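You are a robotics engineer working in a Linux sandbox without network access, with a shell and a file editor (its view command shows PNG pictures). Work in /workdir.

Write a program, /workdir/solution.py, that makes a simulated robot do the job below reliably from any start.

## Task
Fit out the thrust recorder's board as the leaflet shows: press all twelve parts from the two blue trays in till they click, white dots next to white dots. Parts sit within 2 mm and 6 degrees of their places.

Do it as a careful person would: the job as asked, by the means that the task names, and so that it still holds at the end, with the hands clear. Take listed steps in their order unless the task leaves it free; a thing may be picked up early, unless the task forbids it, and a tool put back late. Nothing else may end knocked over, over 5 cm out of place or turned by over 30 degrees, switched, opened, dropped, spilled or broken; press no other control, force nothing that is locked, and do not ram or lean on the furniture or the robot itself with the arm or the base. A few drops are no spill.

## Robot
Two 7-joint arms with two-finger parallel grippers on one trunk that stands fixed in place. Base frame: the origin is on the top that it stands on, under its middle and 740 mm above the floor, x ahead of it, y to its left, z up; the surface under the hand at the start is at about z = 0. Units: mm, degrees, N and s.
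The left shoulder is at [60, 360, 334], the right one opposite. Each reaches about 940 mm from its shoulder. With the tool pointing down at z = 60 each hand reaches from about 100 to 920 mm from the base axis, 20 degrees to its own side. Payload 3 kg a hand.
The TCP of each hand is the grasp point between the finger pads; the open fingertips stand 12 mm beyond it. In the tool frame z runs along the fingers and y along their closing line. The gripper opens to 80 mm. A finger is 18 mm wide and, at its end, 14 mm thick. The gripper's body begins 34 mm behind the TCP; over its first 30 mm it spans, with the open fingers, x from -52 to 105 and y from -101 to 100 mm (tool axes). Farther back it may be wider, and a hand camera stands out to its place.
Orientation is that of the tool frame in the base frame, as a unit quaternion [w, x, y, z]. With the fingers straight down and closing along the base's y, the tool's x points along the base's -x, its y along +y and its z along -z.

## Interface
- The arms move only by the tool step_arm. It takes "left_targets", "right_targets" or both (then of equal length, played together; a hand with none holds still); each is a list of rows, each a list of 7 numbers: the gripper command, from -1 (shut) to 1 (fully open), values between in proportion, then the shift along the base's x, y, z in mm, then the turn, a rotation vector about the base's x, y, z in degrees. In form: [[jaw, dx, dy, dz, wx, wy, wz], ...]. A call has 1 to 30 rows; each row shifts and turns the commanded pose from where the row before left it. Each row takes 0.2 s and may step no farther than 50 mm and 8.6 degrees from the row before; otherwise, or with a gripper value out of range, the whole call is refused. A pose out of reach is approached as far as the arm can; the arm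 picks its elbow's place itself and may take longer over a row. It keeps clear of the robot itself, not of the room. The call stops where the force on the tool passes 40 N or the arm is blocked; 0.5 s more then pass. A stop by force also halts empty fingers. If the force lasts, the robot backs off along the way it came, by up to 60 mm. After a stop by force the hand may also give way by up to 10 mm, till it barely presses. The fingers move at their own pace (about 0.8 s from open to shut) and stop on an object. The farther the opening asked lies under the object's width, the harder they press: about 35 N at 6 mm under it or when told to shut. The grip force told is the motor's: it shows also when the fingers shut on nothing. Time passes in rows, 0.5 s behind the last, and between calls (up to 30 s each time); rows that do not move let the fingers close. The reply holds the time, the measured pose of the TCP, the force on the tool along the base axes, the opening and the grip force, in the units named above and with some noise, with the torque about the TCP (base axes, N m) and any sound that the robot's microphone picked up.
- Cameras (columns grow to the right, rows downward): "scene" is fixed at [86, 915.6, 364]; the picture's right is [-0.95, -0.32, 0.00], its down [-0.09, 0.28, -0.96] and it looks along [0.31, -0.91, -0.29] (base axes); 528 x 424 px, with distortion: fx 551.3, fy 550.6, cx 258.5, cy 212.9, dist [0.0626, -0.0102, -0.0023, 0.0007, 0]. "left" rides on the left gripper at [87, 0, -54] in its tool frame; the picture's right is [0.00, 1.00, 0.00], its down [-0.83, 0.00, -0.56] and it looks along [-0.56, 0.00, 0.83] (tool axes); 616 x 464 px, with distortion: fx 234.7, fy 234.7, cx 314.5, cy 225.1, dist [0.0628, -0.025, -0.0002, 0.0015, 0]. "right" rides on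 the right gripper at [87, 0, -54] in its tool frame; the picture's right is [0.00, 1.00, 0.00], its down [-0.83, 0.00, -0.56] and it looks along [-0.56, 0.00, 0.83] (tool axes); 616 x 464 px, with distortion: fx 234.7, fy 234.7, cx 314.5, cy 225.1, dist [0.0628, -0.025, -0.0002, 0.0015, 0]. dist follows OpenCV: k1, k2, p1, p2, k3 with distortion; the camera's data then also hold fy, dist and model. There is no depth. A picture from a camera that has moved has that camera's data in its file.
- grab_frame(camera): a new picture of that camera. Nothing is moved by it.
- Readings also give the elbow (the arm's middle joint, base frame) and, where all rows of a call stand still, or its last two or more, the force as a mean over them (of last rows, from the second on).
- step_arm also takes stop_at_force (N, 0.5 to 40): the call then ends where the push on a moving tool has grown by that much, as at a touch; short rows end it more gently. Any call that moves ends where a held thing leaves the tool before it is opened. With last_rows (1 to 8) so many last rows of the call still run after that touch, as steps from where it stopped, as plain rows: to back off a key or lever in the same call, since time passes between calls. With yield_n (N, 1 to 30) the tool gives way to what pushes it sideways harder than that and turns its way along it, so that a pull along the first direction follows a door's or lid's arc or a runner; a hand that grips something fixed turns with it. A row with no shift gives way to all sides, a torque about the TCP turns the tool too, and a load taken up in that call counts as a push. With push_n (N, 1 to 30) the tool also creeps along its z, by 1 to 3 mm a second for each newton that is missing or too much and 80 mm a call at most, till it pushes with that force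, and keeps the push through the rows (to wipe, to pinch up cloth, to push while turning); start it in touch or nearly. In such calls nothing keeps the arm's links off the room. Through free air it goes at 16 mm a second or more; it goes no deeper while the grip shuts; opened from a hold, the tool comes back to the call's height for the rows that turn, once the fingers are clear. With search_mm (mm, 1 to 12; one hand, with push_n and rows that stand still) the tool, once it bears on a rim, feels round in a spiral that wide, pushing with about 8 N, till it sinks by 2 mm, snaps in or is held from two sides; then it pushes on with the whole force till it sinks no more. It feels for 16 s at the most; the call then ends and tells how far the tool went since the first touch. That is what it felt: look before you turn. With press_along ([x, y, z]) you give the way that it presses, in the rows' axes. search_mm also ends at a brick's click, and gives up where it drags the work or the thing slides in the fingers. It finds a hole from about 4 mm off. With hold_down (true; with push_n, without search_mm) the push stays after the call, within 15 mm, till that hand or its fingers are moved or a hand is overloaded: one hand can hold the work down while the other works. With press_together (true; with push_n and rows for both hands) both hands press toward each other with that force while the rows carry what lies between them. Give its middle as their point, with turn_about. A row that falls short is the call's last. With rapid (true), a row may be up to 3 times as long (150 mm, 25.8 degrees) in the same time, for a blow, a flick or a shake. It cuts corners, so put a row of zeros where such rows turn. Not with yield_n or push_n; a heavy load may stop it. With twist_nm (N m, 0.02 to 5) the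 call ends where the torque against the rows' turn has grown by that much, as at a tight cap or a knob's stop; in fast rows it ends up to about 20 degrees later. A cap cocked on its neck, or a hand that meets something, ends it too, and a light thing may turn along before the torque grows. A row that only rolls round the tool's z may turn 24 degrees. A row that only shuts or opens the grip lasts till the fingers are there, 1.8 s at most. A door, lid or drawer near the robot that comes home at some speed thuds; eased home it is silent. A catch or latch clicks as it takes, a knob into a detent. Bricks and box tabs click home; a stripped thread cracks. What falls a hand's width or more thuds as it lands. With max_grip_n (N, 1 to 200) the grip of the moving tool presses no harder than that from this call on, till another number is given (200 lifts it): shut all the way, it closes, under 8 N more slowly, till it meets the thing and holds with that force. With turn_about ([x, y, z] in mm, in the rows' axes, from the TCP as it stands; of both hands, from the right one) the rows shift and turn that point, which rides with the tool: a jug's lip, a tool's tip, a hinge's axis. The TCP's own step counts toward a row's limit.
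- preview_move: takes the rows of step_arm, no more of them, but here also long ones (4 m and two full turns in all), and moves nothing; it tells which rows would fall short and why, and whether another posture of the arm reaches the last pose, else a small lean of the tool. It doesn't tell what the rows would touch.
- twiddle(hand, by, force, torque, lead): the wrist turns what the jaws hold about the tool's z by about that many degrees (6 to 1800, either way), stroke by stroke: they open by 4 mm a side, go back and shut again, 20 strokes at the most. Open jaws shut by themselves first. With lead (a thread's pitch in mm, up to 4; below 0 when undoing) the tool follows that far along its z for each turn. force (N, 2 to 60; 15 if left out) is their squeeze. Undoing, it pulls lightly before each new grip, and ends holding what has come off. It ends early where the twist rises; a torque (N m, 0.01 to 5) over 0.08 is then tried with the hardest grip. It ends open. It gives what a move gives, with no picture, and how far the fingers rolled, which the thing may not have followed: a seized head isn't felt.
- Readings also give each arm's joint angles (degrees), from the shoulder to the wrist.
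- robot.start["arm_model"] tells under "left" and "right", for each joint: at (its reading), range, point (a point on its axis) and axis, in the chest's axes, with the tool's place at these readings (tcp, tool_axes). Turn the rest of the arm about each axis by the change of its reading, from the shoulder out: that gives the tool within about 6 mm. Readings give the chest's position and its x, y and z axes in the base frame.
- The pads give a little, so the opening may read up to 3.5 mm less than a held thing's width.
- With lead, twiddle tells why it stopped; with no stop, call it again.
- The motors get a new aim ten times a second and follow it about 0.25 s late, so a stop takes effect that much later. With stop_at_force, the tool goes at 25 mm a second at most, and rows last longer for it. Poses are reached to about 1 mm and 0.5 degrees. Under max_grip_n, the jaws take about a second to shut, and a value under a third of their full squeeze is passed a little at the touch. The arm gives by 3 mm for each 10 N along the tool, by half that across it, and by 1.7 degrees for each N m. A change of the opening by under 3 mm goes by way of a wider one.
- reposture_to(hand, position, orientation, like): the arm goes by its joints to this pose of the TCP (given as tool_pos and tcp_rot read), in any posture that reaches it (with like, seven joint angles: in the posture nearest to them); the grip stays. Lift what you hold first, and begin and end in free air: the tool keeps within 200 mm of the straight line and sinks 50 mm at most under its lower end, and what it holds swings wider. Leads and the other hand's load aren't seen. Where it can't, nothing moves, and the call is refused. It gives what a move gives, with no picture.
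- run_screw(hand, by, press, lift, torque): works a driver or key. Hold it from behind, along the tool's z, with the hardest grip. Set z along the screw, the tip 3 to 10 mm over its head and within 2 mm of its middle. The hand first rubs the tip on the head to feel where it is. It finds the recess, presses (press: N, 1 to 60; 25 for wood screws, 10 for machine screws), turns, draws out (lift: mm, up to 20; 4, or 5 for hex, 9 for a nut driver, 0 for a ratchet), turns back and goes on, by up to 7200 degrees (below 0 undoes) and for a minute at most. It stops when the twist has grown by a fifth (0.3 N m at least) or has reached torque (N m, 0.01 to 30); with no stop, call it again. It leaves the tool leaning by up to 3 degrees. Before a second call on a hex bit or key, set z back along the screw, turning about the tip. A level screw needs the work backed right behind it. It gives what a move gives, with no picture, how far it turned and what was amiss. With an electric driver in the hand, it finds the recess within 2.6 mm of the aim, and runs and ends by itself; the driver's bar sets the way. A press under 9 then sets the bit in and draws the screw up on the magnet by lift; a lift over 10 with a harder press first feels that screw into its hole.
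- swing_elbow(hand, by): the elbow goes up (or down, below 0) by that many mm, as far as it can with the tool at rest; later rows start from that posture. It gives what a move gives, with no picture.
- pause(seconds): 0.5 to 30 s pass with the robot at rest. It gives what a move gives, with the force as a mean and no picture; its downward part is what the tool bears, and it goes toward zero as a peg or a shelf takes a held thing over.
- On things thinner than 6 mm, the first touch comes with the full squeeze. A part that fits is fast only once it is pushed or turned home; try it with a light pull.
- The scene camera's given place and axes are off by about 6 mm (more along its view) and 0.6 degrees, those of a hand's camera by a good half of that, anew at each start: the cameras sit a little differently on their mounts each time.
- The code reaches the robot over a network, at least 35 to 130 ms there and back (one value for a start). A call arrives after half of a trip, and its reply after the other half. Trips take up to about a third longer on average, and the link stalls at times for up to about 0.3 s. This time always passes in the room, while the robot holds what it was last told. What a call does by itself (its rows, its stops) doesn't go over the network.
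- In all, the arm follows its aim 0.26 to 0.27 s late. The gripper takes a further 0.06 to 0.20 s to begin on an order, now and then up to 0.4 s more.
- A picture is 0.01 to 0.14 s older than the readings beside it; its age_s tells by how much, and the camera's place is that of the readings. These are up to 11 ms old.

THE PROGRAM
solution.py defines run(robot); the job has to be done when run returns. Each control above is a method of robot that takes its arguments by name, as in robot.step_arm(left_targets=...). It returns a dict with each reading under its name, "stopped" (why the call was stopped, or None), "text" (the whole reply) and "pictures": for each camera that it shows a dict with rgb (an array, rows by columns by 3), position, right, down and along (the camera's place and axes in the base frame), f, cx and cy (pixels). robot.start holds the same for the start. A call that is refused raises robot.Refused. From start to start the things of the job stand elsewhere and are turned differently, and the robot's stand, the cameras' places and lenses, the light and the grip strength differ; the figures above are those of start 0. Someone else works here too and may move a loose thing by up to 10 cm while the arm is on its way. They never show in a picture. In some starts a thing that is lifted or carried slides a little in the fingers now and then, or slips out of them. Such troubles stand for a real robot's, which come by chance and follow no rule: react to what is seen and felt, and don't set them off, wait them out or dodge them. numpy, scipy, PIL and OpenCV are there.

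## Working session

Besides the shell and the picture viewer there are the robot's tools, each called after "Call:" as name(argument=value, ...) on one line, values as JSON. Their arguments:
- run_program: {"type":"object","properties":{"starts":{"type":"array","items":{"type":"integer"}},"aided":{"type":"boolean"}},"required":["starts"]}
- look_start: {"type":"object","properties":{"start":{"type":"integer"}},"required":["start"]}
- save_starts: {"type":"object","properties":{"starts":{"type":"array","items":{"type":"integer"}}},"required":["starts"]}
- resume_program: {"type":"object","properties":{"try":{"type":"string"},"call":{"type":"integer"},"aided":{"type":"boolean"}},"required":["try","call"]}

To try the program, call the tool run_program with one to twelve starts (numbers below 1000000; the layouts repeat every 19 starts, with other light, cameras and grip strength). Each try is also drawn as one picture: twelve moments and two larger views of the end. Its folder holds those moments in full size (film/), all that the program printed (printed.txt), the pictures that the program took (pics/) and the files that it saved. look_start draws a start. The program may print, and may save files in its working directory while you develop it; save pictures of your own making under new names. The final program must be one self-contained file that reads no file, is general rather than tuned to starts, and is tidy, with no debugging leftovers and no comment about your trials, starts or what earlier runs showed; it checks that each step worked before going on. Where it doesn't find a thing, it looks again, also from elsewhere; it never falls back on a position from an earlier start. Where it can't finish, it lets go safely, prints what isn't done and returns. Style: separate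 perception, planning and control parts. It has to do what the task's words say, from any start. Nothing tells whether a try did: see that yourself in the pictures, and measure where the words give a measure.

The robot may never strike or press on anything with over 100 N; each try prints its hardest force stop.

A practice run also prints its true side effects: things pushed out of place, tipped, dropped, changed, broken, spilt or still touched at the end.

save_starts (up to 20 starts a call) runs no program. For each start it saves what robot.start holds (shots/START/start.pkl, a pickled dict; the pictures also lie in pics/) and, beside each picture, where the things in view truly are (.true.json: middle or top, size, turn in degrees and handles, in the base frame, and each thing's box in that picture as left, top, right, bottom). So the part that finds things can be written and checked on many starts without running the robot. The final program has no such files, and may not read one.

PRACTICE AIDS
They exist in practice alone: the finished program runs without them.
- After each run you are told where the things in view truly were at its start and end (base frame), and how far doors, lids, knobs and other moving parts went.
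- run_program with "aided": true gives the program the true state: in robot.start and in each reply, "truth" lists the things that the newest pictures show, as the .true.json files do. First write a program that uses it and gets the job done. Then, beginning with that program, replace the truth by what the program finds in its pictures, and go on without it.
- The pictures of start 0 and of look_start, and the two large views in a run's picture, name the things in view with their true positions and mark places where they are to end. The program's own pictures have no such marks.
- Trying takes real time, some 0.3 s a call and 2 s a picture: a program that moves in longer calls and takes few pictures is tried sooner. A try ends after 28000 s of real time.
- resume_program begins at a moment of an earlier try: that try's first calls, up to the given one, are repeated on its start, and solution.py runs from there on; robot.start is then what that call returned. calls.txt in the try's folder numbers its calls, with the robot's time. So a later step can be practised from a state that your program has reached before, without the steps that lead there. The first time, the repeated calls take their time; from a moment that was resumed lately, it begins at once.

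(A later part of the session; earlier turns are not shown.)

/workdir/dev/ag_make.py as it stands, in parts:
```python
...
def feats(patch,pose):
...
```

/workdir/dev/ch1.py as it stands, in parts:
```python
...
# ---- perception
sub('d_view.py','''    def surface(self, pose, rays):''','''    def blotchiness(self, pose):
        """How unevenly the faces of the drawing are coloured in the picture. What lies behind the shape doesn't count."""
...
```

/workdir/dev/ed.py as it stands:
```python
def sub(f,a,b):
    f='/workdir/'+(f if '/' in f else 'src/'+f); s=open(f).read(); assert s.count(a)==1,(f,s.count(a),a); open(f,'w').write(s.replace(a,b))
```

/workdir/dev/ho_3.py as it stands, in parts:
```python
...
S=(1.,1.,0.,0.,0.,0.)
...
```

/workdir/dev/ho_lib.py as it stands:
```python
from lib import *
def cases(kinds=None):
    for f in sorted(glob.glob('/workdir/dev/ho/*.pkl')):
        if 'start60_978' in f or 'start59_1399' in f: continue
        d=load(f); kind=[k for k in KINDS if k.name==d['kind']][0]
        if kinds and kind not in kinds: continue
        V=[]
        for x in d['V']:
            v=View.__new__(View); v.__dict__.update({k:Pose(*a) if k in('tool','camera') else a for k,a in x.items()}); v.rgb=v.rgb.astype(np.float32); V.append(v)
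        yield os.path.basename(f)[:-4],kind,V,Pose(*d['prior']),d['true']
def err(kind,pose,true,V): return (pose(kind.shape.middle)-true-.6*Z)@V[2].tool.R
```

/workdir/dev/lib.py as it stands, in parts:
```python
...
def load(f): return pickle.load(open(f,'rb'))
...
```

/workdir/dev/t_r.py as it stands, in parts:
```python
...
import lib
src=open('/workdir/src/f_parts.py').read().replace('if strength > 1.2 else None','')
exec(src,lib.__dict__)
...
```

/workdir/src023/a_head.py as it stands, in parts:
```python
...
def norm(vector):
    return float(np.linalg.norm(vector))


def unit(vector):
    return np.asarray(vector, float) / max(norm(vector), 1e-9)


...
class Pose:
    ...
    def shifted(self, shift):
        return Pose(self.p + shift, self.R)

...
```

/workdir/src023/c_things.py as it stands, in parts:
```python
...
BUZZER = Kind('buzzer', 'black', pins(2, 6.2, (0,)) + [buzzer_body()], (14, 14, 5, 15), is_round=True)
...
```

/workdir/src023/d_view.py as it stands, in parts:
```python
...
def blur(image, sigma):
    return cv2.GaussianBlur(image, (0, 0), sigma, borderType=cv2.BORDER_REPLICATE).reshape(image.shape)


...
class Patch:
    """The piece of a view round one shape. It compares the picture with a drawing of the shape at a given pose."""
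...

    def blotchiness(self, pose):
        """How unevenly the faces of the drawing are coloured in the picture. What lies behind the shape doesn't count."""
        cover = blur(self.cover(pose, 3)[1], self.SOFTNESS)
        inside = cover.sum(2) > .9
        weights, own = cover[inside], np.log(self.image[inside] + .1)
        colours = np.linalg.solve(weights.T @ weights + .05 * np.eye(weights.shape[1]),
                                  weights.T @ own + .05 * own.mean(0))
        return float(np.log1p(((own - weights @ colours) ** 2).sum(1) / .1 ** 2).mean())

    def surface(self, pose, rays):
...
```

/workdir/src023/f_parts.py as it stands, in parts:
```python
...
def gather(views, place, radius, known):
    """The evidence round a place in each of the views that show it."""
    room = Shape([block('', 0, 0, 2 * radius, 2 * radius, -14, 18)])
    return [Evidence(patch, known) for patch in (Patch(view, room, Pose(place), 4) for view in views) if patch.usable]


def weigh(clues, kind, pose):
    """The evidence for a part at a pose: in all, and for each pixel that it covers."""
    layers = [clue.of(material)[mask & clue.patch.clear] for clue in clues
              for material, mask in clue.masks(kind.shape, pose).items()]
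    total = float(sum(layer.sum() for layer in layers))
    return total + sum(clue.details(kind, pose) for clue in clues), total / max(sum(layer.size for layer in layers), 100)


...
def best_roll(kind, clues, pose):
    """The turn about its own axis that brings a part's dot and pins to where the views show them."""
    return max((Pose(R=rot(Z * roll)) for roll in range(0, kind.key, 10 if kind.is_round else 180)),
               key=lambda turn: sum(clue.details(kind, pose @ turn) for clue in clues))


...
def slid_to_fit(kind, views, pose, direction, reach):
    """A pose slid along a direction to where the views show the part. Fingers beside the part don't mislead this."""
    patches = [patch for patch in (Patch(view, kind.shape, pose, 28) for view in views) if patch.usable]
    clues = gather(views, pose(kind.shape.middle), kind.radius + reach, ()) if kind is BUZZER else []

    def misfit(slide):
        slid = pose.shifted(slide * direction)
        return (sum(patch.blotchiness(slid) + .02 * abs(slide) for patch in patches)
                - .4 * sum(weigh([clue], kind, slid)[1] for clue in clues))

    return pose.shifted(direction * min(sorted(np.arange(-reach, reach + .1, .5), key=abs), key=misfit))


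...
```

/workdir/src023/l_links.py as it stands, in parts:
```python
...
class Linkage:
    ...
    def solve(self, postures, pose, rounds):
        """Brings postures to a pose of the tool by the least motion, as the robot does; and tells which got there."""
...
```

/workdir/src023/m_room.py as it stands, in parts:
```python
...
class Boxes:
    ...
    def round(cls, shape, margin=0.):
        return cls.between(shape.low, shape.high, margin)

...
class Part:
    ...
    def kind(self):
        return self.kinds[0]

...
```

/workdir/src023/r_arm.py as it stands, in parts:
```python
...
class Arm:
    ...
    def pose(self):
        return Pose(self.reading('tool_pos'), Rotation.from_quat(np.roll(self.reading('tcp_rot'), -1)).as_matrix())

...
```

```bash
cd /workdir; cat dev/fg_2.py; cat dev/ag_make.py; cat dev/z_log.py dev/z_focus.py
```

```text
from lib import *
D=load('fg1.pkl'); S=np.arange(-9,9.1,.5)
R=[]
for w in itertools.product((1,),(0,.3,.6,.9),(0,1,2,4),(0,),(0,.2,.4,.8)):
    E=collections.defaultdict(list)
    for name,ctx,k,wn,F in D:
        for off in (0,3,-3):
            c=F@(np.array(w)*[1,-1,-1,-1,-1])+.02*abs(S-off)+1e3*(abs(S-off)>6); E[ctx,int(k),wn].append(S[c.argmin()])
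    A=np.concatenate(list(E.values()))
    R.append(((abs(A)>2.2).sum(),np.sqrt(np.mean(A**2)).round(2),w,' '.join('%s%d%s:%.1f/%.0f'%(k[0][0],k[1],k[2][0],np.sqrt(np.mean(np.square(v))),np.abs(v).max()) for k,v in sorted(E.items()))))
for r in sorted(R)[:12]+[r for r in R if r[2][1:] in((0,0,0,0),(.6,0,0,0),(.6,0,0,.4),(0,2,0,0))]: print(*r)
from rv import *
LAB={s.label:s.kind for s in SOCKETS}
AX=[Rotation.create_group('O')[i].as_matrix() for i in range(24)]
S=np.arange(-9,9.1,.5); out=[]
def feats(patch,pose):
    cover = blur(patch.cover(pose, 3)[1], patch.SOFTNESS)
    inside = cover.sum(2) > .9
    weights, own = cover[inside], np.log(patch.image[inside] + .1)
    colours = np.linalg.solve(weights.T @ weights + .05 * np.eye(weights.shape[1]), weights.T @ own + .05 * own.mean(0))
    f=lambda r:float(np.log1p((r**2).sum(1)/.1**2).mean())
    g=np.log(patch.image+.1); iv,iu=np.gradient(g,axis=(0,1))
    cv_,cu=np.gradient(cover,axis=(0,1)); w=np.hypot(cu,cv_)
    k=w.argmax(2)[...,None]; w=np.take_along_axis(w,k,2)[...,0]; nu=np.take_along_axis(cu,k,2)/(w[...,None]+1e-6); nv=np.take_along_axis(cv_,k,2)/(w[...,None]+1e-6)
    e=np.linalg.norm(iu*nu+iv*nv,axis=2)
    return f(own-weights@colours),0,float((np.log1p(e/.03)*w).sum()/w.sum()),0
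for f in sorted(glob.glob('/workdir/runs/02*/log.txt'))[::-1]:
    d=os.path.dirname(f); name=os.path.basename(d)
    L=[re.sub(r'\s+',' ',l).replace('[ ','[').strip() for l in open(f)]; cases=[]; lab=''; ctx=''
    for l in L:
        if '=====' in l: lab=l.split()[2]
        if ' pick l' in l or ' pick r' in l: ctx='pick'
        if 'hand_over [' in l: ctx='giver'
        if 'fit_offered' in l: ctx='taker'
        if ' fit_grip ' in l and lab in LAB and lab!='FUSE' and 'TRUE' in l and not any(c[:2]==(ctx,LAB[lab]) for c in cases) and sum(o[1:3]==(ctx,LAB[lab].name) for o in out)<28: cases.append((ctx,LAB[lab],int(l.split()[0])))
    if not cases: continue
    try: r=Run(d)
    except Exception as e: print(name,'fail',e); continue
    for ctx,kind,n in cases:
        g=r.grabs(n-3,n)[-1]; v=r.view(g).unmasked()
        T=[t for t in r.truth(g,g) if kind_of(t) is kind and norm(t['centre']-v.tool.p)<30]
        if not T: continue
        t=T[0]; c=np.array(t['centre']); best=[]
        clues=gather([v],c,kind.radius+9,())
        for A in AX:
            for tl in (0,12,-12,22,-22,33,-33,45,-45,56,-56) if ctx=='pick' else (0,):
                R=v.tool.R@rot(Y*tl)@A
                if kind.is_round and t['tilt']<10: R=R@rot(Z*wrap(t['yaw']-heading(R[:,0])))
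                mis=abs(angle_between(R[:,2],Z)-t['tilt'])+(abs(wrap(heading(R[:,0])-t['yaw'])) if abs(R[2,0])<.9 else 0)
                if mis<8 and (ctx!='pick' or abs(R[2]).max()>.99): best.append((weigh(clues,kind,Pose(c-R@kind.shape.middle,R))[0],R,tl))
        if not best: continue
        s,R,tl=max(best,key=first); p=Pose(c+.4*Z-R@kind.shape.middle,R)
        up=-v.tool.R[:,2] if ctx!='pick' else Z
        side=p.R.T@up; k=abs(side).argmax(); up=p.R[:,k]*np.sign(side[k]); patch=Patch(v,kind.shape,p,40)
        for wn,way in (('up',up),('side',np.cross(v.tool.R[:,1],up))):
            out.append((name+'_%d'%n,ctx,kind.name,wn,np.array([(*feats(patch,p.shifted(s*way)),weigh(clues,kind,p.shifted(s*way))[1]) for s in S])))
    pickle.dump(out,open('ag1.pkl','wb')); print(name,len(out),flush=True)


# ---- development only ----
import pickle, time, traceback, os, sys
np.set_printoptions(precision=2,suppress=True,linewidth=200)
REPLAY=globals().get('REPLAY')
LOG=sys.stdout if REPLAY else open('log.txt','w')
class Capped(BaseException): pass
CAP=1900
class Spy:
    def __init__(s,robot):
        s.r=robot; s.start=robot.start; s.Refused=robot.Refused; s.n=0; s.truth=[]; s.rec=None if REPLAY else open('rec.pkl','wb'); s.t=0; s.note('start',{},robot.start)
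    def note(s,name,k,r):
        if isinstance(r,dict):
            s.truth=r.get('truth') or s.truth; s.t=r.get('t',s.t)
            r={**r,'pictures':{c:{**p,'rgb':cv2.imencode('.png',p['rgb'])[1]} for c,p in r.get('pictures',{}).items() if name in('start','grab_frame')}} if s.rec else r
        if s.rec: pickle.dump((name,k,r),s.rec); s.rec.flush()
    def __getattr__(s,n):
        def f(**k):
            s.n+=1
            if s.t>CAP: raise Capped
            try: r=getattr(s.r,n)(**k)
            except s.Refused as e: s.note(n,k,str(e)); log('   REFUSED',n,str(e)[:150]); raise
            s.note(n,k,r)
            if n=='preview_move':
                if 'every row' not in r['text']: log('   pv',r['text'].split()[0],r['text'].split('(row')[-1].replace('(1 is at the shoulder)','').replace(' reaches the last pose','').split('; it does')[0][:110])
            else:
                if r.get('stopped'): log('   stop',str(r['stopped']).replace('the force on the tool changed by as much as was asked','TOUCH').split('; the commanded')[0][11:170])
                for l in r['text'].split('\n'):
                    if l.startswith('heard'): log('  ',l)
            return r
        return f
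def log(*a): print('%4d'%SPY.n,*a,file=LOG,flush=True)
def P(p): return '%s y%.0f t%.0f'%(p.p.round(1),yaw_of(p),angle_between(-p.R[:,2],Z))
def truth_near(kind,pose,R=np.eye(3)):
    c=pose(kind.shape.middle); T=[t for t in SPY.truth if t['name'].split()[-1] in kind.name or t['name'].split()[1] in kind.name]
    T=[t for t in T if norm(c-t['centre'])<25]
    if not T: return ''
    t=min(T,key=lambda t:norm(c-t['centre'])); return 'TRUE d%s dyaw %.0f tilt %s'%(((c-t['centre'])@R).round(1),wrap(heading(pose.R[:,0])-t['yaw']),t['tilt'])
def after(owner,name,tell,before=None):
    old=owner[name] if isinstance(owner,dict) else getattr(owner,name)
    def new(*a,**k):
        t=time.process_time(); b=before(*a,**k) if before else None
        try: r=old(*a,**k)
        except Setback as e:
            if not hasattr(e,'told'): e.told=1; log('!!! SETBACK in',name,e)
            raise
        try: s=tell(r,b,*a,**k) if tell else None
        except Exception as e: s='LOGFAIL %r'%e
        t=time.process_time()-t
        if s: log(name,s,'(%.0fs)'%t if t>4 else '')
        return r
    if isinstance(owner,dict): owner[name]=new
    else: setattr(owner,name,new)
G=globals()
after(G,'search_board',lambda r,b,*a:'%.2f %s %.0f'%(r[0],r[1].p.round(),heading(r[1].R[:,0])))
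after(G,'calibrate',lambda r,b,v,*a:'%d views %s %s board %s %.1f misfit %.2f'%(len(v),r[0].p,rotvec(r[0].R),r[1].p,heading(r[1].R[:,0]),r[2]))
after(G,'recognise',lambda r,b,k,v,pl,*a:'%dv '%len(v)+('None %s %s'%(k[0].name,pl.round()) if r is None else '%s %s y%.0f up%s low%.1f s%.1f m%.2f %s'%(r.kind.name,r.pose(r.kind.shape.middle).round(1),heading(r.pose.R[:,0]),r.pose.R[2].round(1),lowest(r.kind,r.pose),r.strength,r.margin,truth_near(r.kind,r.pose))))
after(G,'refit',lambda r,b,k,v,p,*a:'%dv %s s%.1f %s'%(len(v),p.twist_to(r[0])[[0,1,2,5]].round(1),r[1],truth_near(k,r[0])))
after(G,'fit_grip',lambda r,b,v,k,g,*x:'%s marks %s %s'%(g.twist_to(r).round(1),[round(sum(c.marks(k,v.tool@r@Pose(R=rot(Z*t))) for c in gather([v],(v.tool@r)(k.shape.middle),k.radius+3,()))) for t in(0,180)],truth_near(k,v.tool@r,v.tool.R)))
after(G,'fit_offered',lambda r,b,k,o,v,p:'%s facing %.0f dot %.0f %s'%(p.twist_to(r[0]).round(1),heading(r[1].R[:,0]),r[2],truth_near(k,r[0])))
_tb=track_board
def track_board(*a):
    r=_tb(*a); G['LIKE']=r[0]; return r
after(Scout,'follow_board',lambda r,b,s,*a:'%s %.2f %s'%(r,LIKE,b.twist_to(s.scene.board)[[0,1,2,5]].round(1)),lambda s,*a:s.scene.board)
after(Scene,'note_all',lambda r,b,s,o:'leaflet %s trays %s\n      '%(s.leaflet.p.round(),[t.p[:2].round().tolist() for t in s.trays])+' '.join('%s%s%s'%(p.kind.name[:4],p.place[:2].round().astype(int).tolist(),'' if p.is_likely else '?') for p in s.parts))
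after(Fitter,'advance',None,lambda s,k:log('=====',k.label,'t=%.0f cpu=%.0f'%(SPY.t,time.process_time())))
after(Fitter,'pick',None,lambda s,h,p,o:log('pick',h,P(p.pose@o.tool),'in part',o.tool.p.round(1),'open',o.opening,'cost %.1f'%o.cost))
after(Fitter,'drag',None,lambda s,a,p,t,sh:log('drag',a.name,P(p.pose@t),sh))
after(Fitter,'hand_over',None,lambda s,a,b,t,m:log('hand_over',m.p,P(m@t.tool)))
after(Fitter,'put_down',lambda r,b,s,a:str(s.scene.parts[0].place.round()))
after(Fitter,'make_safe',lambda *a:'done')
after(Scout,'feel_table_height',lambda r,b,s,a:'%.2f'%r)
after(Fitter,'push_home',lambda r,*a:str(r))
after(Arm,'is_held_down',lambda r,b,a:'%s %s'%(r,a.force))
after(Scout,'sees_seated',lambda r,*a:'' if r else 'NO')
after(Hands,'try_travel',lambda r,b,s,a,g,*x,**k:'' if r else 'NO %s %s'%(a.name,P(g)))
after(Arm,'swing',lambda r,b,a,q,*x:'%s off %s'%(q.round(),(a.posture-q).round()) if r and abs(a.posture-q).max()>12 else '')
after(Arm,'ease_in',lambda r,b,a,p,*x:'short %.1f off %s F %s'%(r,((a.pose.p-p.p)@p.R).round(1),a.force))
after(G,'buzzer_spin',lambda r,b,v,p:'%d %s'%(r,truth_near(BUZZER,p)))
after(Arm,'rub',lambda r,b,a,*x:' '.join('%.1f/%.0f/%.0f'%(p[2],f[2],norm(f[:2])) for p,f in STEPS),lambda *a:STEPS.clear())
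after(Arm,'grip',lambda r,b,a,k,p,h:'w %.1f/%.1f F %s'%(a.width,h.width,a.force))
STEPS=[]
after(Arm,'step',lambda r,b,a,*x:STEPS.append((a.pose.p,a.force)))
after(Arm,'press',lambda r,b,a,g,*x:'%s h%.1f %s '%(*r,P(g))+' '.join('%.1f/%.0f'%(p[2]-g.p[2],f[2]) for p,f in STEPS)+' side %s F %s'%(((STEPS[-2][0]-g.p)@g.R)[:2].round(1),(STEPS[-2][1]@g.R)[:2].round()),lambda *a:STEPS.clear())
for _n in('find','get_bearings','survey','confirm'): after(Scout,_n,None)
for _n in('take_stock','seat','check_seated'): after(Fitter,_n,None)
after(Fitter,'inspect',lambda *a:'done',lambda s:log('===== INSPECT'))
Fitter.MOST_STEPS=10
_run=run
def run(robot):
    global SPY
    SPY=Spy(robot)
    try: _run(SPY)
    except Capped: log('CAPPED')
    except Exception: log(traceback.format_exc()); raise
    log('END t=%.0f cpu=%.0f'%(SPY.t,time.process_time()))


# ---- focus experiment ----
BOARDS={0:(356,4,-94),1:(338,-80,-3),2:(354,6,-91),3:(338,-72,-84),4:(365,40,-90),5:(378,-159,-69),6:(258,40,-92),7:(351,-65,-86),8:(362,-73,-94),9:(324,48,-93),10:(392,-9,-87),11:(313,88,-92),12:(379,-60,-87),13:(326,-45,-89),14:(365,90,-90),15:(362,103,-6),16:(306,101,-87),17:(292,-79,-159),18:(394,240,-106)}
FOCUS={0:'CURRENT DISPLAY',1:'BUZZER POWER',2:'CPU BUZZER+',3:'CLOCK/ BUZZER-',4:'THRUST TORQUE',7:'CLOCK RELAY',9:'CLOCK',10:'FUSE MOTOR POWER',11:'THRUST TORQUE',12:'CURRENT/ MENU',13:'MOTOR POWER',14:'BUZZER+ CURRENT/',16:'CURRENT CLOCK',17:'CURRENT CPU',15:'BUZZER',18:'BUZZER CLOCK'}
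CAP=620; Fitter.MOST_STEPS=6
def focus():
    if 'PLAN' not in G:
        b=[t for t in SPY.start['truth'] if 'carrier' in t['name']][0]; n=min(BOARDS,key=lambda k:norm(np.r_[b['centre'][:2],b['yaw']]-BOARDS[k]))
        G['PLAN']={w.strip('+-/'):w[-1] for w in FOCUS[n].split()}; log('layout',n,PLAN)
    return PLAN
Fitter.waiting=lambda s:[k for l in focus() for k in SOCKETS if k.label==l and k not in s.scene.seated]
_seat_choices=seat_choices
def seat_choices(scene,socket,*a):
    err={'+':12,'-':-12}.get(focus().get(socket.label),0)
    return [(c,p@Pose(R=rot(Z*err))) for c,p in _seat_choices(scene,socket,*a)]
_advance=Fitter.advance
def advance(s,socket):
    if focus()[socket.label]!='/': return _advance(s,socket)
    PLAN[socket.label]=''; part=s.scout.find(socket.kind)
    H=[h for h in holds(part.kind,Z,(33,-33),0) if abs(h.tool.R[0,1])>.9]
    for hand,hold in one_of_each_turn(pick_choices(s.scene,part,H)):
        tool=part.pose@hold.tool
        if s.can_reach(hand,tool) and s.get_above(hand,tool,hold.opening):
            arm=s.pick(hand,part,hold); hold.side=max((rot(X*a)@Z for a in(74,-74)),key=lambda v:-v@hold.tool.R[:,2]); log('ON EDGE'); s.put_down(arm); return
Fitter.advance=advance
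```

```bash
cd /workdir/dev; export OMP_NUM_THREADS=1; cat > ag_2.py <<'E'
from lib import *
D=load('ag1.pkl'); S=np.arange(-9,9.1,.5)
print(len(D), collections.Counter((d[1],d[2]) for d in D))
for w in [(1,0,0,0,0),(1,0,0,0,.4),(1,0,1,0,0),(1,0,1,0,.4),(1,0,1,0,.2),(1,0,2,0,.4),(1,0,.5,0,.4),(1,0,1,0,.8)]:
    E=collections.defaultdict(list)
    for name,ctx,k,wn,F in D:
        for off in (0,3,-3):
            c=F@(np.array(w)*[1,-1,-1,-1,-1])+.02*abs(S-off)+1e3*(abs(S-off)>6); E[k[:4],ctx[0]].append(S[c.argmin()])
    A=np.concatenate(list(E.values()))
    print(w,(abs(A)>2.2).sum(),len(A),np.sqrt(np.mean(A**2)).round(2)); print('     ',' '.join('%s%s:%.1f/%d'%(k[0],k[1],np.sqrt(np.mean(np.square(v))),(np.abs(v)>2.2).sum()) for k,v in sorted(E.items())))
E
python3 ag_2.py; cat ho_3.py
```

```text
252 Counter({('pick', 'amplifier'): 28, ('pick', 'current module'): 28, ('pick', 'clock module'): 28, ('pick', 'processor'): 28, ('pick', 'relay'): 26, ('pick', 'buzzer'): 26, ('pick', 'display'): 20, ('giver', 'terminal plug'): 18, ('taker', 'terminal plug'): 18, ('pick', 'terminal plug'): 16, ('pick', 'knob'): 14, ('taker', 'buzzer'): 2})
(1, 0, 0, 0, 0) 34 756 1.53
      amplp:0.7/0 buzzp:2.3/5 buzzt:0.8/0 clocp:1.5/7 currp:1.3/4 dispp:1.4/1 knobp:0.9/0 procp:0.6/1 relap:1.4/3 termg:2.3/4 termp:2.7/9 termt:0.6/0
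(1, 0, 0, 0, 0.4) 14 756 0.79
      amplp:0.7/0 buzzp:0.5/0 buzzt:0.6/0 clocp:0.8/3 currp:0.7/1 dispp:0.7/0 knobp:0.7/0 procp:0.8/3 relap:1.1/3 termg:0.8/1 termp:1.1/3 termt:0.5/0
(1, 0, 1, 0, 0) 20 756 0.79
      amplp:0.6/0 buzzp:0.5/0 buzzt:0.5/0 clocp:0.8/3 currp:0.8/3 dispp:0.5/0 knobp:0.7/0 procp:0.5/0 relap:1.1/1 termg:1.2/8 termp:1.2/5 termt:0.5/0
(1, 0, 1, 0, 0.4) 15 756 0.71
      amplp:0.7/0 buzzp:0.5/0 buzzt:0.5/0 clocp:0.8/3 currp:0.7/1 dispp:0.5/0 knobp:0.6/0 procp:0.6/0 relap:0.5/0 termg:1.1/7 termp:1.1/4 termt:0.5/0
(1, 0, 1, 0, 0.2) 19 756 0.72
      amplp:0.7/0 buzzp:0.5/0 buzzt:0.5/0 clocp:0.8/3 currp:0.8/3 dispp:0.5/0 knobp:0.7/0 procp:0.6/0 relap:0.5/0 termg:1.2/8 termp:1.1/5 termt:0.5/0
(1, 0, 2, 0, 0.4) 19 756 0.74
      amplp:0.7/0 buzzp:0.5/0 buzzt:0.4/0 clocp:0.9/3 currp:0.7/1 dispp:0.5/0 knobp:0.5/0 procp:0.6/0 relap:0.5/0 termg:1.4/11 termp:1.1/4 termt:0.5/0
(1, 0, 0.5, 0, 0.4) 12 756 0.7
      amplp:0.7/0 buzzp:0.5/0 buzzt:0.5/0 clocp:0.8/3 currp:0.7/1 dispp:0.6/0 knobp:0.7/0 procp:0.7/1 relap:0.5/0 termg:0.9/4 termp:1.1/3 termt:0.5/0
(1, 0, 1, 0, 0.8) 13 756 0.71
      amplp:0.7/0 buzzp:0.5/0 buzzt:0.5/0 clocp:0.9/3 currp:0.7/0 dispp:0.5/0 knobp:0.5/0 procp:0.7/0 relap:0.5/0 termg:1.1/7 termp:1.0/3 termt:0.5/0
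from ho_lib import *
S=(1.,1.,0.,0.,0.,0.)
E=collections.defaultdict(list)
for name,kind,V,p0,true in cases():
    if kind is BUZZER: p0=p0@best_roll(kind,gather(V[1:],true,kind.radius+3,()),p0)
    for off in(0,3,-3):
        ray=unit(true-V[0].camera.p); p=p0.shifted(off*ray); s=slid_to_fit(kind,V[1:],p,ray,6); ax=least_turn(Z,ray)
        Q=[s,fit_part(kind,V,s,[2,2,.2,1.5,1.5,1.5],S,ax),fit_part(kind,V[1:],s,[2,2,.2,1.5,1.5,1.5],S,ax),fit_part(kind,V[1:],s,[1,1,.4,1.5,1.5,1.5],S,ax)]
        E[kind.name,off].append([err(kind,q,true,V)[[0,2]] for q in Q])
for k,v in E.items(): print(k,len(v),'rms',*np.sqrt((np.array(v)**2).mean(0)).round(1),'max',*abs(np.array(v)).max(0).round(1))
```

```bash
cd /workdir/dev; export OMP_NUM_THREADS=1; cp -r ../src ../src024 2>/dev/null; cat ed.py; cat > e1.py <<'E'
from ed import sub
sub('d_view.py','''    def blotchiness(self, pose):
        """How unevenly the faces of the drawing are coloured in the picture. What lies behind the shape doesn't count."""
        cover = blur(self.cover(pose, 3)[1], self.SOFTNESS)
        inside = cover.sum(2) > .9
        weights, own = cover[inside], np.log(self.image[inside] + .1)
        colours = np.linalg.solve(weights.T @ weights + .05 * np.eye(weights.shape[1]),
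                                  weights.T @ own + .05 * own.mean(0))
        return float(np.log1p(((own - weights @ colours) ** 2).sum(1) / .1 ** 2).mean())
''','''    def unlikeness(self, pose):
        """Grows where the picture is blotchy inside the drawing's faces, and falls where it changes at their edges."""
        cover, image = blur(self.cover(pose, 3)[1], self.SOFTNESS), np.log(self.image + .1)
        inside = cover.sum(2) > .9
        if not inside.any():
            return np.inf
        weights, own = cover[inside], image[inside]
        colours = np.linalg.solve(weights.T @ weights + .05 * np.eye(weights.shape[1]),
                                  weights.T @ own + .05 * own.mean(0))
        blotches = np.log1p(((own - weights @ colours) ** 2).sum(1) / .1 ** 2).mean()
        slopes = np.array(np.gradient(cover, axis=(0, 1)))
        normals = np.take_along_axis(slopes, np.hypot(*slopes).argmax(2)[None, ..., None], 3)
        edges = np.hypot(*normals)[..., 0] + 1e-9
        changes = np.linalg.norm((np.gradient(image, axis=(0, 1)) * normals).sum(0), axis=2) / edges
        return float(blotches - .8 * np.average(np.log1p(changes / .03), weights=edges))
''')
sub('f_parts.py','''    clues = gather(views, pose(kind.shape.middle), kind.radius + reach, ()) if kind is BUZZER else []
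''','''    clues = gather(views, pose(kind.shape.middle), kind.radius + reach, ())
''')
sub('f_parts.py','patch.blotchiness(slid)','patch.unlikeness(slid)')
E
python3 e1.py; cd ..; dev/mk.sh; cd dev; cat lib.py | head -30; cat ho_make.py | head -40; time python3 ho_3.py
```

```text
def sub(f,a,b):
    f='/workdir/'+(f if '/' in f else 'src/'+f); s=open(f).read(); assert s.count(a)==1,(f,s.count(a),a); open(f,'w').write(s.replace(a,b))
2759 solution.py
import glob,pickle,os,sys,time,json
for _f in sorted(glob.glob('/workdir/src/[a-y]_*.py')): exec(compile(open(_f).read(),_f,'exec'))
np.set_printoptions(precision=2,suppress=True,linewidth=170)
def load(f): return pickle.load(open(f,'rb'))
def tile(ims,cols,out='/workdir/dev/v.png'):
    h=max(i.shape[0] for i in ims); w=max(i.shape[1] for i in ims)
    ims=[cv2.copyMakeBorder(i,0,h-i.shape[0],0,w-i.shape[1],0) for i in ims]
    while len(ims)%cols: ims.append(ims[0]*0)
    cv2.imwrite(out,np.vstack([np.hstack(ims[i:i+cols]) for i in range(0,len(ims),cols)]))
def overlay(patch,pose,px=220,text='',lines=True):
    im=np.clip(patch.image[...,::-1]*255,0,255).astype(np.uint8)
    im=cv2.resize(im,None,fx=4,fy=4,interpolation=cv2.INTER_CUBIC)
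    if lines and pose is not None:
        c=patch.draw(pose,4); e=(c!=np.roll(c,1,0))|(c!=np.roll(c,1,1)); im[e]=(255,0,255)
    s=px/max(im.shape[:2]); im=np.ascontiguousarray(cv2.resize(im,None,fx=s,fy=s,interpolation=cv2.INTER_AREA)[::-1,::-1])
    cv2.putText(im,text,(2,11),0,.38,(255,255,255),1); return im
def mounts(run): return {h:(Pose(m[0],m[1]),Pose(m[2],m[3])) for h,m in load(f'{run}/mounts.pkl').items()}
def getview(f,mount=None):
    d=load(f); h=d['hand']
    v=View(d['pic'],mount or mounts(os.path.dirname(f))[h][0]); v.tool=v.told@Pose(*d['eye']).inv(); v.truth=d['truth']; v.hand=h; v.width=d['width']
    v.clear&=~grow(v.outline(Shape(finger_solids(d['width'])+HAND_SOLIDS[:1]),v.tool),4); return v
def u8(im): return np.ascontiguousarray(np.clip(im[...,::-1]*255,0,255).astype(np.uint8))
KN={'amplifier':AMPLIFIER,'current':CURRENT,'processor':PROCESSOR,'clock':CLOCK,'display':DISPLAY,'relay':RELAY,'buzzer':BUZZER,'terminal':PLUG,'fuse':FUSE,'menu':KNOB}
def fitfile(f):
    n,p,R=load(f); return [k for k in KINDS if k.name==n][0],Pose(p,R)
from rv import *
import lib
KL={'BUZZER':BUZZER,'RELAY':RELAY,'MOTOR':PLUG,'POWER':PLUG,'FUSE':FUSE}
os.makedirs('ho',exist_ok=True)
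for f in sorted(glob.glob('/workdir/runs/0[12]*/log.txt')):
    d=os.path.dirname(f); name=os.path.basename(d)
    if int(name[:3])<17: continue
    L=[re.sub(r'\s+',' ',l).replace('[ ','[').strip() for l in open(f)]; cases=[]; lab=''
    for l in L:
        if '=====' in l: lab=l.split()[2]
        if 'fit_offered' in l and lab in KL and 'TRUE' in l: cases.append((lab,l))
    if not cases: continue
    try: r=Run(d)
    except Exception as e: print(name,'fail',e); continue
    for lab,l in cases:
        n=int(l.split()[0]); g=r.grabs(n-30,n)[-3:]; V=[r.view(k) for k in g]; kind=KL[lab]
        if V[0].hand==V[1].hand: print('odd',name,n); continue
        a=[np.array(x.split(),float) for x in re.findall(r'\[([^\]]*)\]',l)]
        T=[t for t in r.truth(g[0],n) if kind_of(t) is kind and t['centre'][2]>100]
        if not T: print('no truth',name,n); continue
        c=np.array(T[0]['centre']); prior=c+a[1]-a[0][:3]
        tool=V[2].tool@LOOK_CLOSE.inv(); w=V[0].width
        lines=[Y] if kind.is_round else [l_ for l_ in closing_lines(kind,Z) if abs(2*extent(kind,l_)-1-w)<2.2]
        best=None
        for line in lines:
            R=tool.R@hold_at(kind,Z,line,4).tool.R.T; p=Pose(c-R@kind.shape.middle,R)
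            s=sum(k.marks(kind,p) for k in gather([v.unmasked() for v in V[1:]],c,kind.radius+3,()))
            if best is None or s>best[0]: best=(s,R)
        if best is None: print('no line',name,n,w); continue
        R=best[1]
        for v in V: v.rgb=v.rgb.astype(np.float16); v.clear=v.whole
        pickle.dump(dict(kind=kind.name,V=[{k:(x.p,x.R) if isinstance(x,Pose) else x for k,x in v.__dict__.items()} for v in V],prior=(prior-R@kind.shape.middle,R),true=c,yaw=T[0]['yaw'],tilt=T[0]['tilt']),open(f'ho/{name}_{n}.pkl','wb'))
        print(name,n,lab,V[0].hand,'%.0f'%best[0],flush=True)
('fuse', 0) 14 rms [0.5 0.6] [0.3 0.7] [0.4 0.7] [0.4 0.6] max [0.8 1.3] [0.5 1.2] [0.7 1.3] [0.8 1.1]
('fuse', 3) 14 rms [0.4 0.7] [0.4 0.6] [0.4 0.7] [0.4 0.6] max [0.8 1.3] [0.8 1.2] [0.9 1.3] [0.8 1.1]
('fuse', -3) 14 rms [0.5 0.9] [0.3 0.8] [0.4 0.9] [0.3 0.7] max [0.8 2.5] [0.7 2.1] [0.7 2.1] [0.8 1.5]
('terminal plug', 0) 28 rms [0.8 1. ] [0.9 1. ] [1. 1.] [1.2 1.2] max [3.2 2.9] [3.5 3.5] [3.9 3.4] [4.6 4.3]
('terminal plug', 3) 28 rms [0.6 1.1] [0.8 1. ] [0.9 0.9] [0.9 1. ] max [1.5 3.3] [1.7 2.5] [2.1 2. ] [2.  2.3]
('terminal plug', -3) 28 rms [0.7 0.9] [0.8 1. ] [0.9 0.9] [1.1 1.1] max [3.2 2.9] [3.5 3.5] [3.9 3.4] [4.6 4.3]
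('buzzer', 0) 4 rms [0.7 0.8] [0.8 1. ] [1.  0.8] [1.1 1. ] max [1.  1.3] [1.1 1.5] [1.5 1.5] [1.6 1.7]
('buzzer', 3) 4 rms [0.7 1. ] [0.8 1.1] [1.1 0.9] [1.2 1.1] max [1.  1.3] [1.1 1.5] [1.5 1.5] [1.6 1.7]
('buzzer', -3) 4 rms [0.7 0.8] [0.8 1. ] [1.  0.8] [1.1 1. ] max [1.  1.3] [1.1 1.5] [1.5 1.5] [1.6 1.7]
real	1m42.017s
user	1m41.352s
sys	0m0.356s
```

```bash
cd /workdir/dev; export OMP_NUM_THREADS=1; cat ho_lib.py; cat > ho_4.py <<'E'
from ho_lib import *
exec(open('ag_make.py').read().split('S=np.arange(-9,9.1,.5); out=[]')[1].split('for f in sorted')[0])
S=np.arange(-9,9.1,.5); out=[]
for name,kind,V,p0,true in cases():
    if kind is BUZZER: p0=p0@best_roll(kind,gather(V[1:],true,kind.radius+3,()),p0)
    ray=unit(true-V[0].camera.p); P=[Patch(v,kind.shape,p0,40) for v in V[1:]]; C=gather(V[1:],true,kind.radius+9,())
    F=np.array([[sum(np.array(feats(p,p0.shifted(s*ray))) for p in P).tolist()+[sum(weigh([c],kind,p0.shifted(s*ray))[1] for c in C)]][0] for s in S])
    out.append((name,kind.name,F,np.array([err(kind,p0.shifted(s*ray),true,V) for s in S])))
pickle.dump(out,open('ho4.pkl','wb'))
E
(python3 ho_make.py | tail -30; python3 ho_4.py) 2>&1 | tail -5; cat > ho_5.py <<'E'
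from lib import *
D=load('ho4.pkl'); S=np.arange(-9,9.1,.5)
for w in [(1,0,0,0,0),(1,0,0,0,.4),(1,0,.4,0,0),(1,0,.4,0,.2),(1,0,.4,0,.4),(1,0,.8,0,0),(1,0,.8,0,.2),(1,0,.8,0,.4)]:
    E=collections.defaultdict(list)
    for name,k,F,e in D:
        for off in (0,3,-3):
            c=F@(np.array(w)*[1,-1,-1,-1,-1])+.04*abs(S-off)+1e3*(abs(S-off)>6); E[k[:4]].append(norm(e[c.argmin()][[0,2]]))
    print(w,' '.join('%s:%.2f/%d/%.1f of %d'%(k,np.sqrt(np.mean(np.square(v))),(np.abs(v)>2.2).sum(),max(v),len(v)) for k,v in sorted(E.items())))
E
python3 ho_5.py
```

```text
from lib import *
def cases(kinds=None):
    for f in sorted(glob.glob('/workdir/dev/ho/*.pkl')):
        if 'start60_978' in f or 'start59_1399' in f: continue
        d=load(f); kind=[k for k in KINDS if k.name==d['kind']][0]
        if kinds and kind not in kinds: continue
        V=[]
        for x in d['V']:
            v=View.__new__(View); v.__dict__.update({k:Pose(*a) if k in('tool','camera') else a for k,a in x.items()}); v.rgb=v.rgb.astype(np.float32); V.append(v)
        yield os.path.basename(f)[:-4],kind,V,Pose(*d['prior']),d['true']
def err(kind,pose,true,V): return (pose(kind.shape.middle)-true-.6*Z)@V[2].tool.R
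023_start128 755 POWER left 1826
023_start130 929 MOTOR left 2147
023_start130 1045 POWER left 418
023_start131 880 MOTOR left 558
023_start131 1013 POWER left 448
(1, 0, 0, 0, 0) buzz:1.18/0/1.9 of 12 fuse:6.70/44/14.1 of 96 term:1.35/10/4.3 of 123
(1, 0, 0, 0, 0.4) buzz:1.12/0/1.5 of 12 fuse:5.54/45/14.1 of 96 term:1.19/7/4.0 of 123
(1, 0, 0.4, 0, 0) buzz:1.12/0/1.5 of 12 fuse:6.48/44/14.1 of 96 term:1.39/11/4.3 of 123
(1, 0, 0.4, 0, 0.2) buzz:1.12/0/1.5 of 12 fuse:5.87/43/14.1 of 96 term:1.28/10/4.3 of 123
(1, 0, 0.4, 0, 0.4) buzz:1.12/0/1.5 of 12 fuse:5.52/43/14.1 of 96 term:1.27/10/4.3 of 123
(1, 0, 0.8, 0, 0) buzz:1.17/0/1.6 of 12 fuse:6.28/44/14.1 of 96 term:1.35/10/4.3 of 123
(1, 0, 0.8, 0, 0.2) buzz:1.17/0/1.6 of 12 fuse:5.47/43/14.1 of 96 term:1.36/10/4.3 of 123
(1, 0, 0.8, 0, 0.4) buzz:1.12/0/1.5 of 12 fuse:5.21/43/13.9 of 96 term:1.28/8/4.3 of 123
```

```bash
cd /workdir; ls runs | tail -30 | tr '\n' ' '; echo; grep -h " press True" runs/023*/log.txt | awk '{print $4}' | sort | uniq -c | sort -k2 | tr '\n' ' '; echo; grep -h "buzzer_spin" runs/02[0-3]*/log.txt | cut -c1-70 | tail -40; cat dev/z_probe4.py; d=$(ls -d runs/024* | head -1); head -60 $d/log.txt | cut -c1-220
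```

```text
021_start104 021_start105 021_start106 021_start107 021_start108 021_start109 021_start95 021_start96 021_start97 021_start98 021_start99 022_start104 023_start116 023_start117 023_start118 023_start120 023_start123 023_start124 023_start125 023_start126 023_start127 023_start128 023_start130 023_start131 024_start137 024_start156 024_start175 024_start194 024_start213 024_start232 
      1 h-0.0       5 h-0.1       5 h-0.2       1 h-0.3       2 h-0.4       6 h-0.5       1 h-0.6       1 h-0.7       1 h-0.8       1 h-1.0       1 h-1.4       3 h0.0      10 h0.1       6 h0.2      12 h0.3      11 h0.4      10 h0.5       6 h0.6       4 h0.7       3 h0.8       3 h0.9       2 h1.1       2 h1.3       1 h1.4       3 h1.5       1 h1.7       1 h2.0       1 h3.0 
 165 buzzer_spin -2 TRUE d[0.5 0.3 0.2] dyaw 3 tilt 0 
 192 buzzer_spin 1 TRUE d[0.2 0.2 0.5] dyaw 1 tilt 1 
 209 buzzer_spin 9 TRUE d[-0.1  0.2  0.3] dyaw -10 tilt 0 
 217 buzzer_spin 11 TRUE d[-0.1  0.2  0.3] dyaw -10 tilt 0 
 261 buzzer_spin 3 TRUE d[-0.7  0.   0.7] dyaw -2 tilt 1 
 278 buzzer_spin 13 TRUE d[ 0.2 -0.2  0.4] dyaw -12 tilt 0 
 288 buzzer_spin 14 TRUE d[ 0.2 -0.2  0.4] dyaw -12 tilt 0 
 319 buzzer_spin 4 TRUE d[ 0.2 -0.1  0.5] dyaw -4 tilt 0 
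 322 buzzer_spin 0 TRUE d[-0.5  0.8  0.4] dyaw -1 tilt 0 
 338 buzzer_spin -11 TRUE d[-0.3 -0.1  0.6] dyaw 10 tilt 0 
 347 buzzer_spin -11 TRUE d[-0.3 -0.1  0.6] dyaw 10 tilt 0 
 738 buzzer_spin 0 TRUE d[0.8 0.1 0.8] dyaw -0 tilt 1 
 750 buzzer_spin -1 TRUE d[ 0.4 -0.2  0.4] dyaw 0 tilt 0 
1370 buzzer_spin 4 TRUE d[-0.8  0.2  1.2] dyaw 0 tilt 0 
1388 buzzer_spin -1 TRUE d[-0.4  0.5  0.2] dyaw 0 tilt 0 
 661 buzzer_spin 6 TRUE d[ 0.7 -0.1  0.3] dyaw -0 tilt 0 
 675 buzzer_spin -18 TRUE d[0.1 0.1 0. ] dyaw 14 tilt 0 
 583 buzzer_spin -2 TRUE d[0.3 0.4 0. ] dyaw 1 tilt 1 
 597 buzzer_spin 0 TRUE d[-0.1  0.2  0.4] dyaw 0 tilt 0 
 567 buzzer_spin -2 TRUE d[-0.3 -0.6  0.4] dyaw -1 tilt 1 
 584 buzzer_spin 4 TRUE d[-0.3  0.2  0.2] dyaw -1 tilt 0 
 503 buzzer_spin 0 TRUE d[-0.2 -0.6  0.8] dyaw 0 tilt 0 
 535 buzzer_spin 2 TRUE d[-0.3  0.5  0.4] dyaw 1 tilt 0 
 548 buzzer_spin -2 TRUE d[ 0.2 -0.2  0.6] dyaw 2 tilt 0 
 815 buzzer_spin 1 TRUE d[-0.6  0.1  0.8] dyaw -1 tilt 1 
 830 buzzer_spin -1 TRUE d[-0.2 -0.8  0.1] dyaw 0 tilt 0 
 650 buzzer_spin 1 TRUE d[0.4 0.3 0.6] dyaw -1 tilt 0 
 665 buzzer_spin 1 TRUE d[-0.2  0.2  0.4] dyaw -0 tilt 0 

def run(robot):
    f=Fitter(robot); H=f.hands; H.rise(); out=open('probe.txt','w'); a=H.arms['right']
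    def say(*x): print(*x,file=out,flush=True)
    def go(p,yaw,tilt,like):
        q=np.roll(Rotation.from_matrix(hand_turn(yaw,tilt,0)).as_quat(),1)
        a.heed(robot.reposture_to(hand='right',position=p,orientation=q.tolist(),like=like))
    def truth(w):
        T=robot.grab_frame(camera='right')['truth']; return [(t['centre'],t['yaw'],t['tilt']) for t in T if w in t['name'] and t['centre'][1]>50]
    def weigh_():
        a.play(a.still(4)); return a.reading('mean force'),a.reading('torque')
    go([464,-1,444],4,-24,[30,7,6,92,16,98,30]); go([296,266,120],-225,0,[69,42,4,93,-5,45,-52])
    a.set_opening(31)
    mode=int(robot.start['pictures']['right']['f']*1000)%3; say('mode',mode)
    for z,turn in ([(24.6,0),(24.6,-90),(22.,0)],[(22.,0),(24.6,0),(23.3,0)],[(24.6,-90),(23.3,0),(22.,-90)])[mode]:
        c,yaw,tilt=truth('clock')[0]; say('clock',c,yaw,tilt,'tray',truth('tray'))
        tool=Pose([c[0],c[1],z+c[2]-12],hand_turn(yaw-180+turn*-1))
        a.set_opening(33); a.follow([tool.at_height(60)]); short=a.ease_in(tool,-Z,12.,5.); a.set_opening(0); a.play(a.still(2)); say('z',z,turn,'short',short,a.pose.p,'w',a.width,weigh_())
        for up in (2,2,4,8,16):
            a.step(up*Z); w=weigh_(); say('  up',a.pose.p[2],w)
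        say('  tray',truth('tray'),truth('clock'))
        if w[0][2]<-.8:
            a.step(-26*Z); p=a.pose
            for n,t in (('z',Z*8),('x',p.R[:,0]*8),('y',p.R[:,1]*8)):
                a.move([p.nudged(np.r_[0,0,0,t]),p.nudged(np.r_[0,0,0,-t]),p],10,1); say('  wiggle',n,weigh_())
            a.step(10*Z); say('  then',weigh_(),truth('tray'),truth('clock'))
        a.follow([tool.shifted(8*Z)],10); a.feel(-14*Z,3.); a.set_opening(33); a.follow([a.pose.at_height(70)])
    say('clock',truth('clock'),'tray',truth('tray'))head: cannot open 'runs/024_start137/log.txt' for reading: No such file or directory
```

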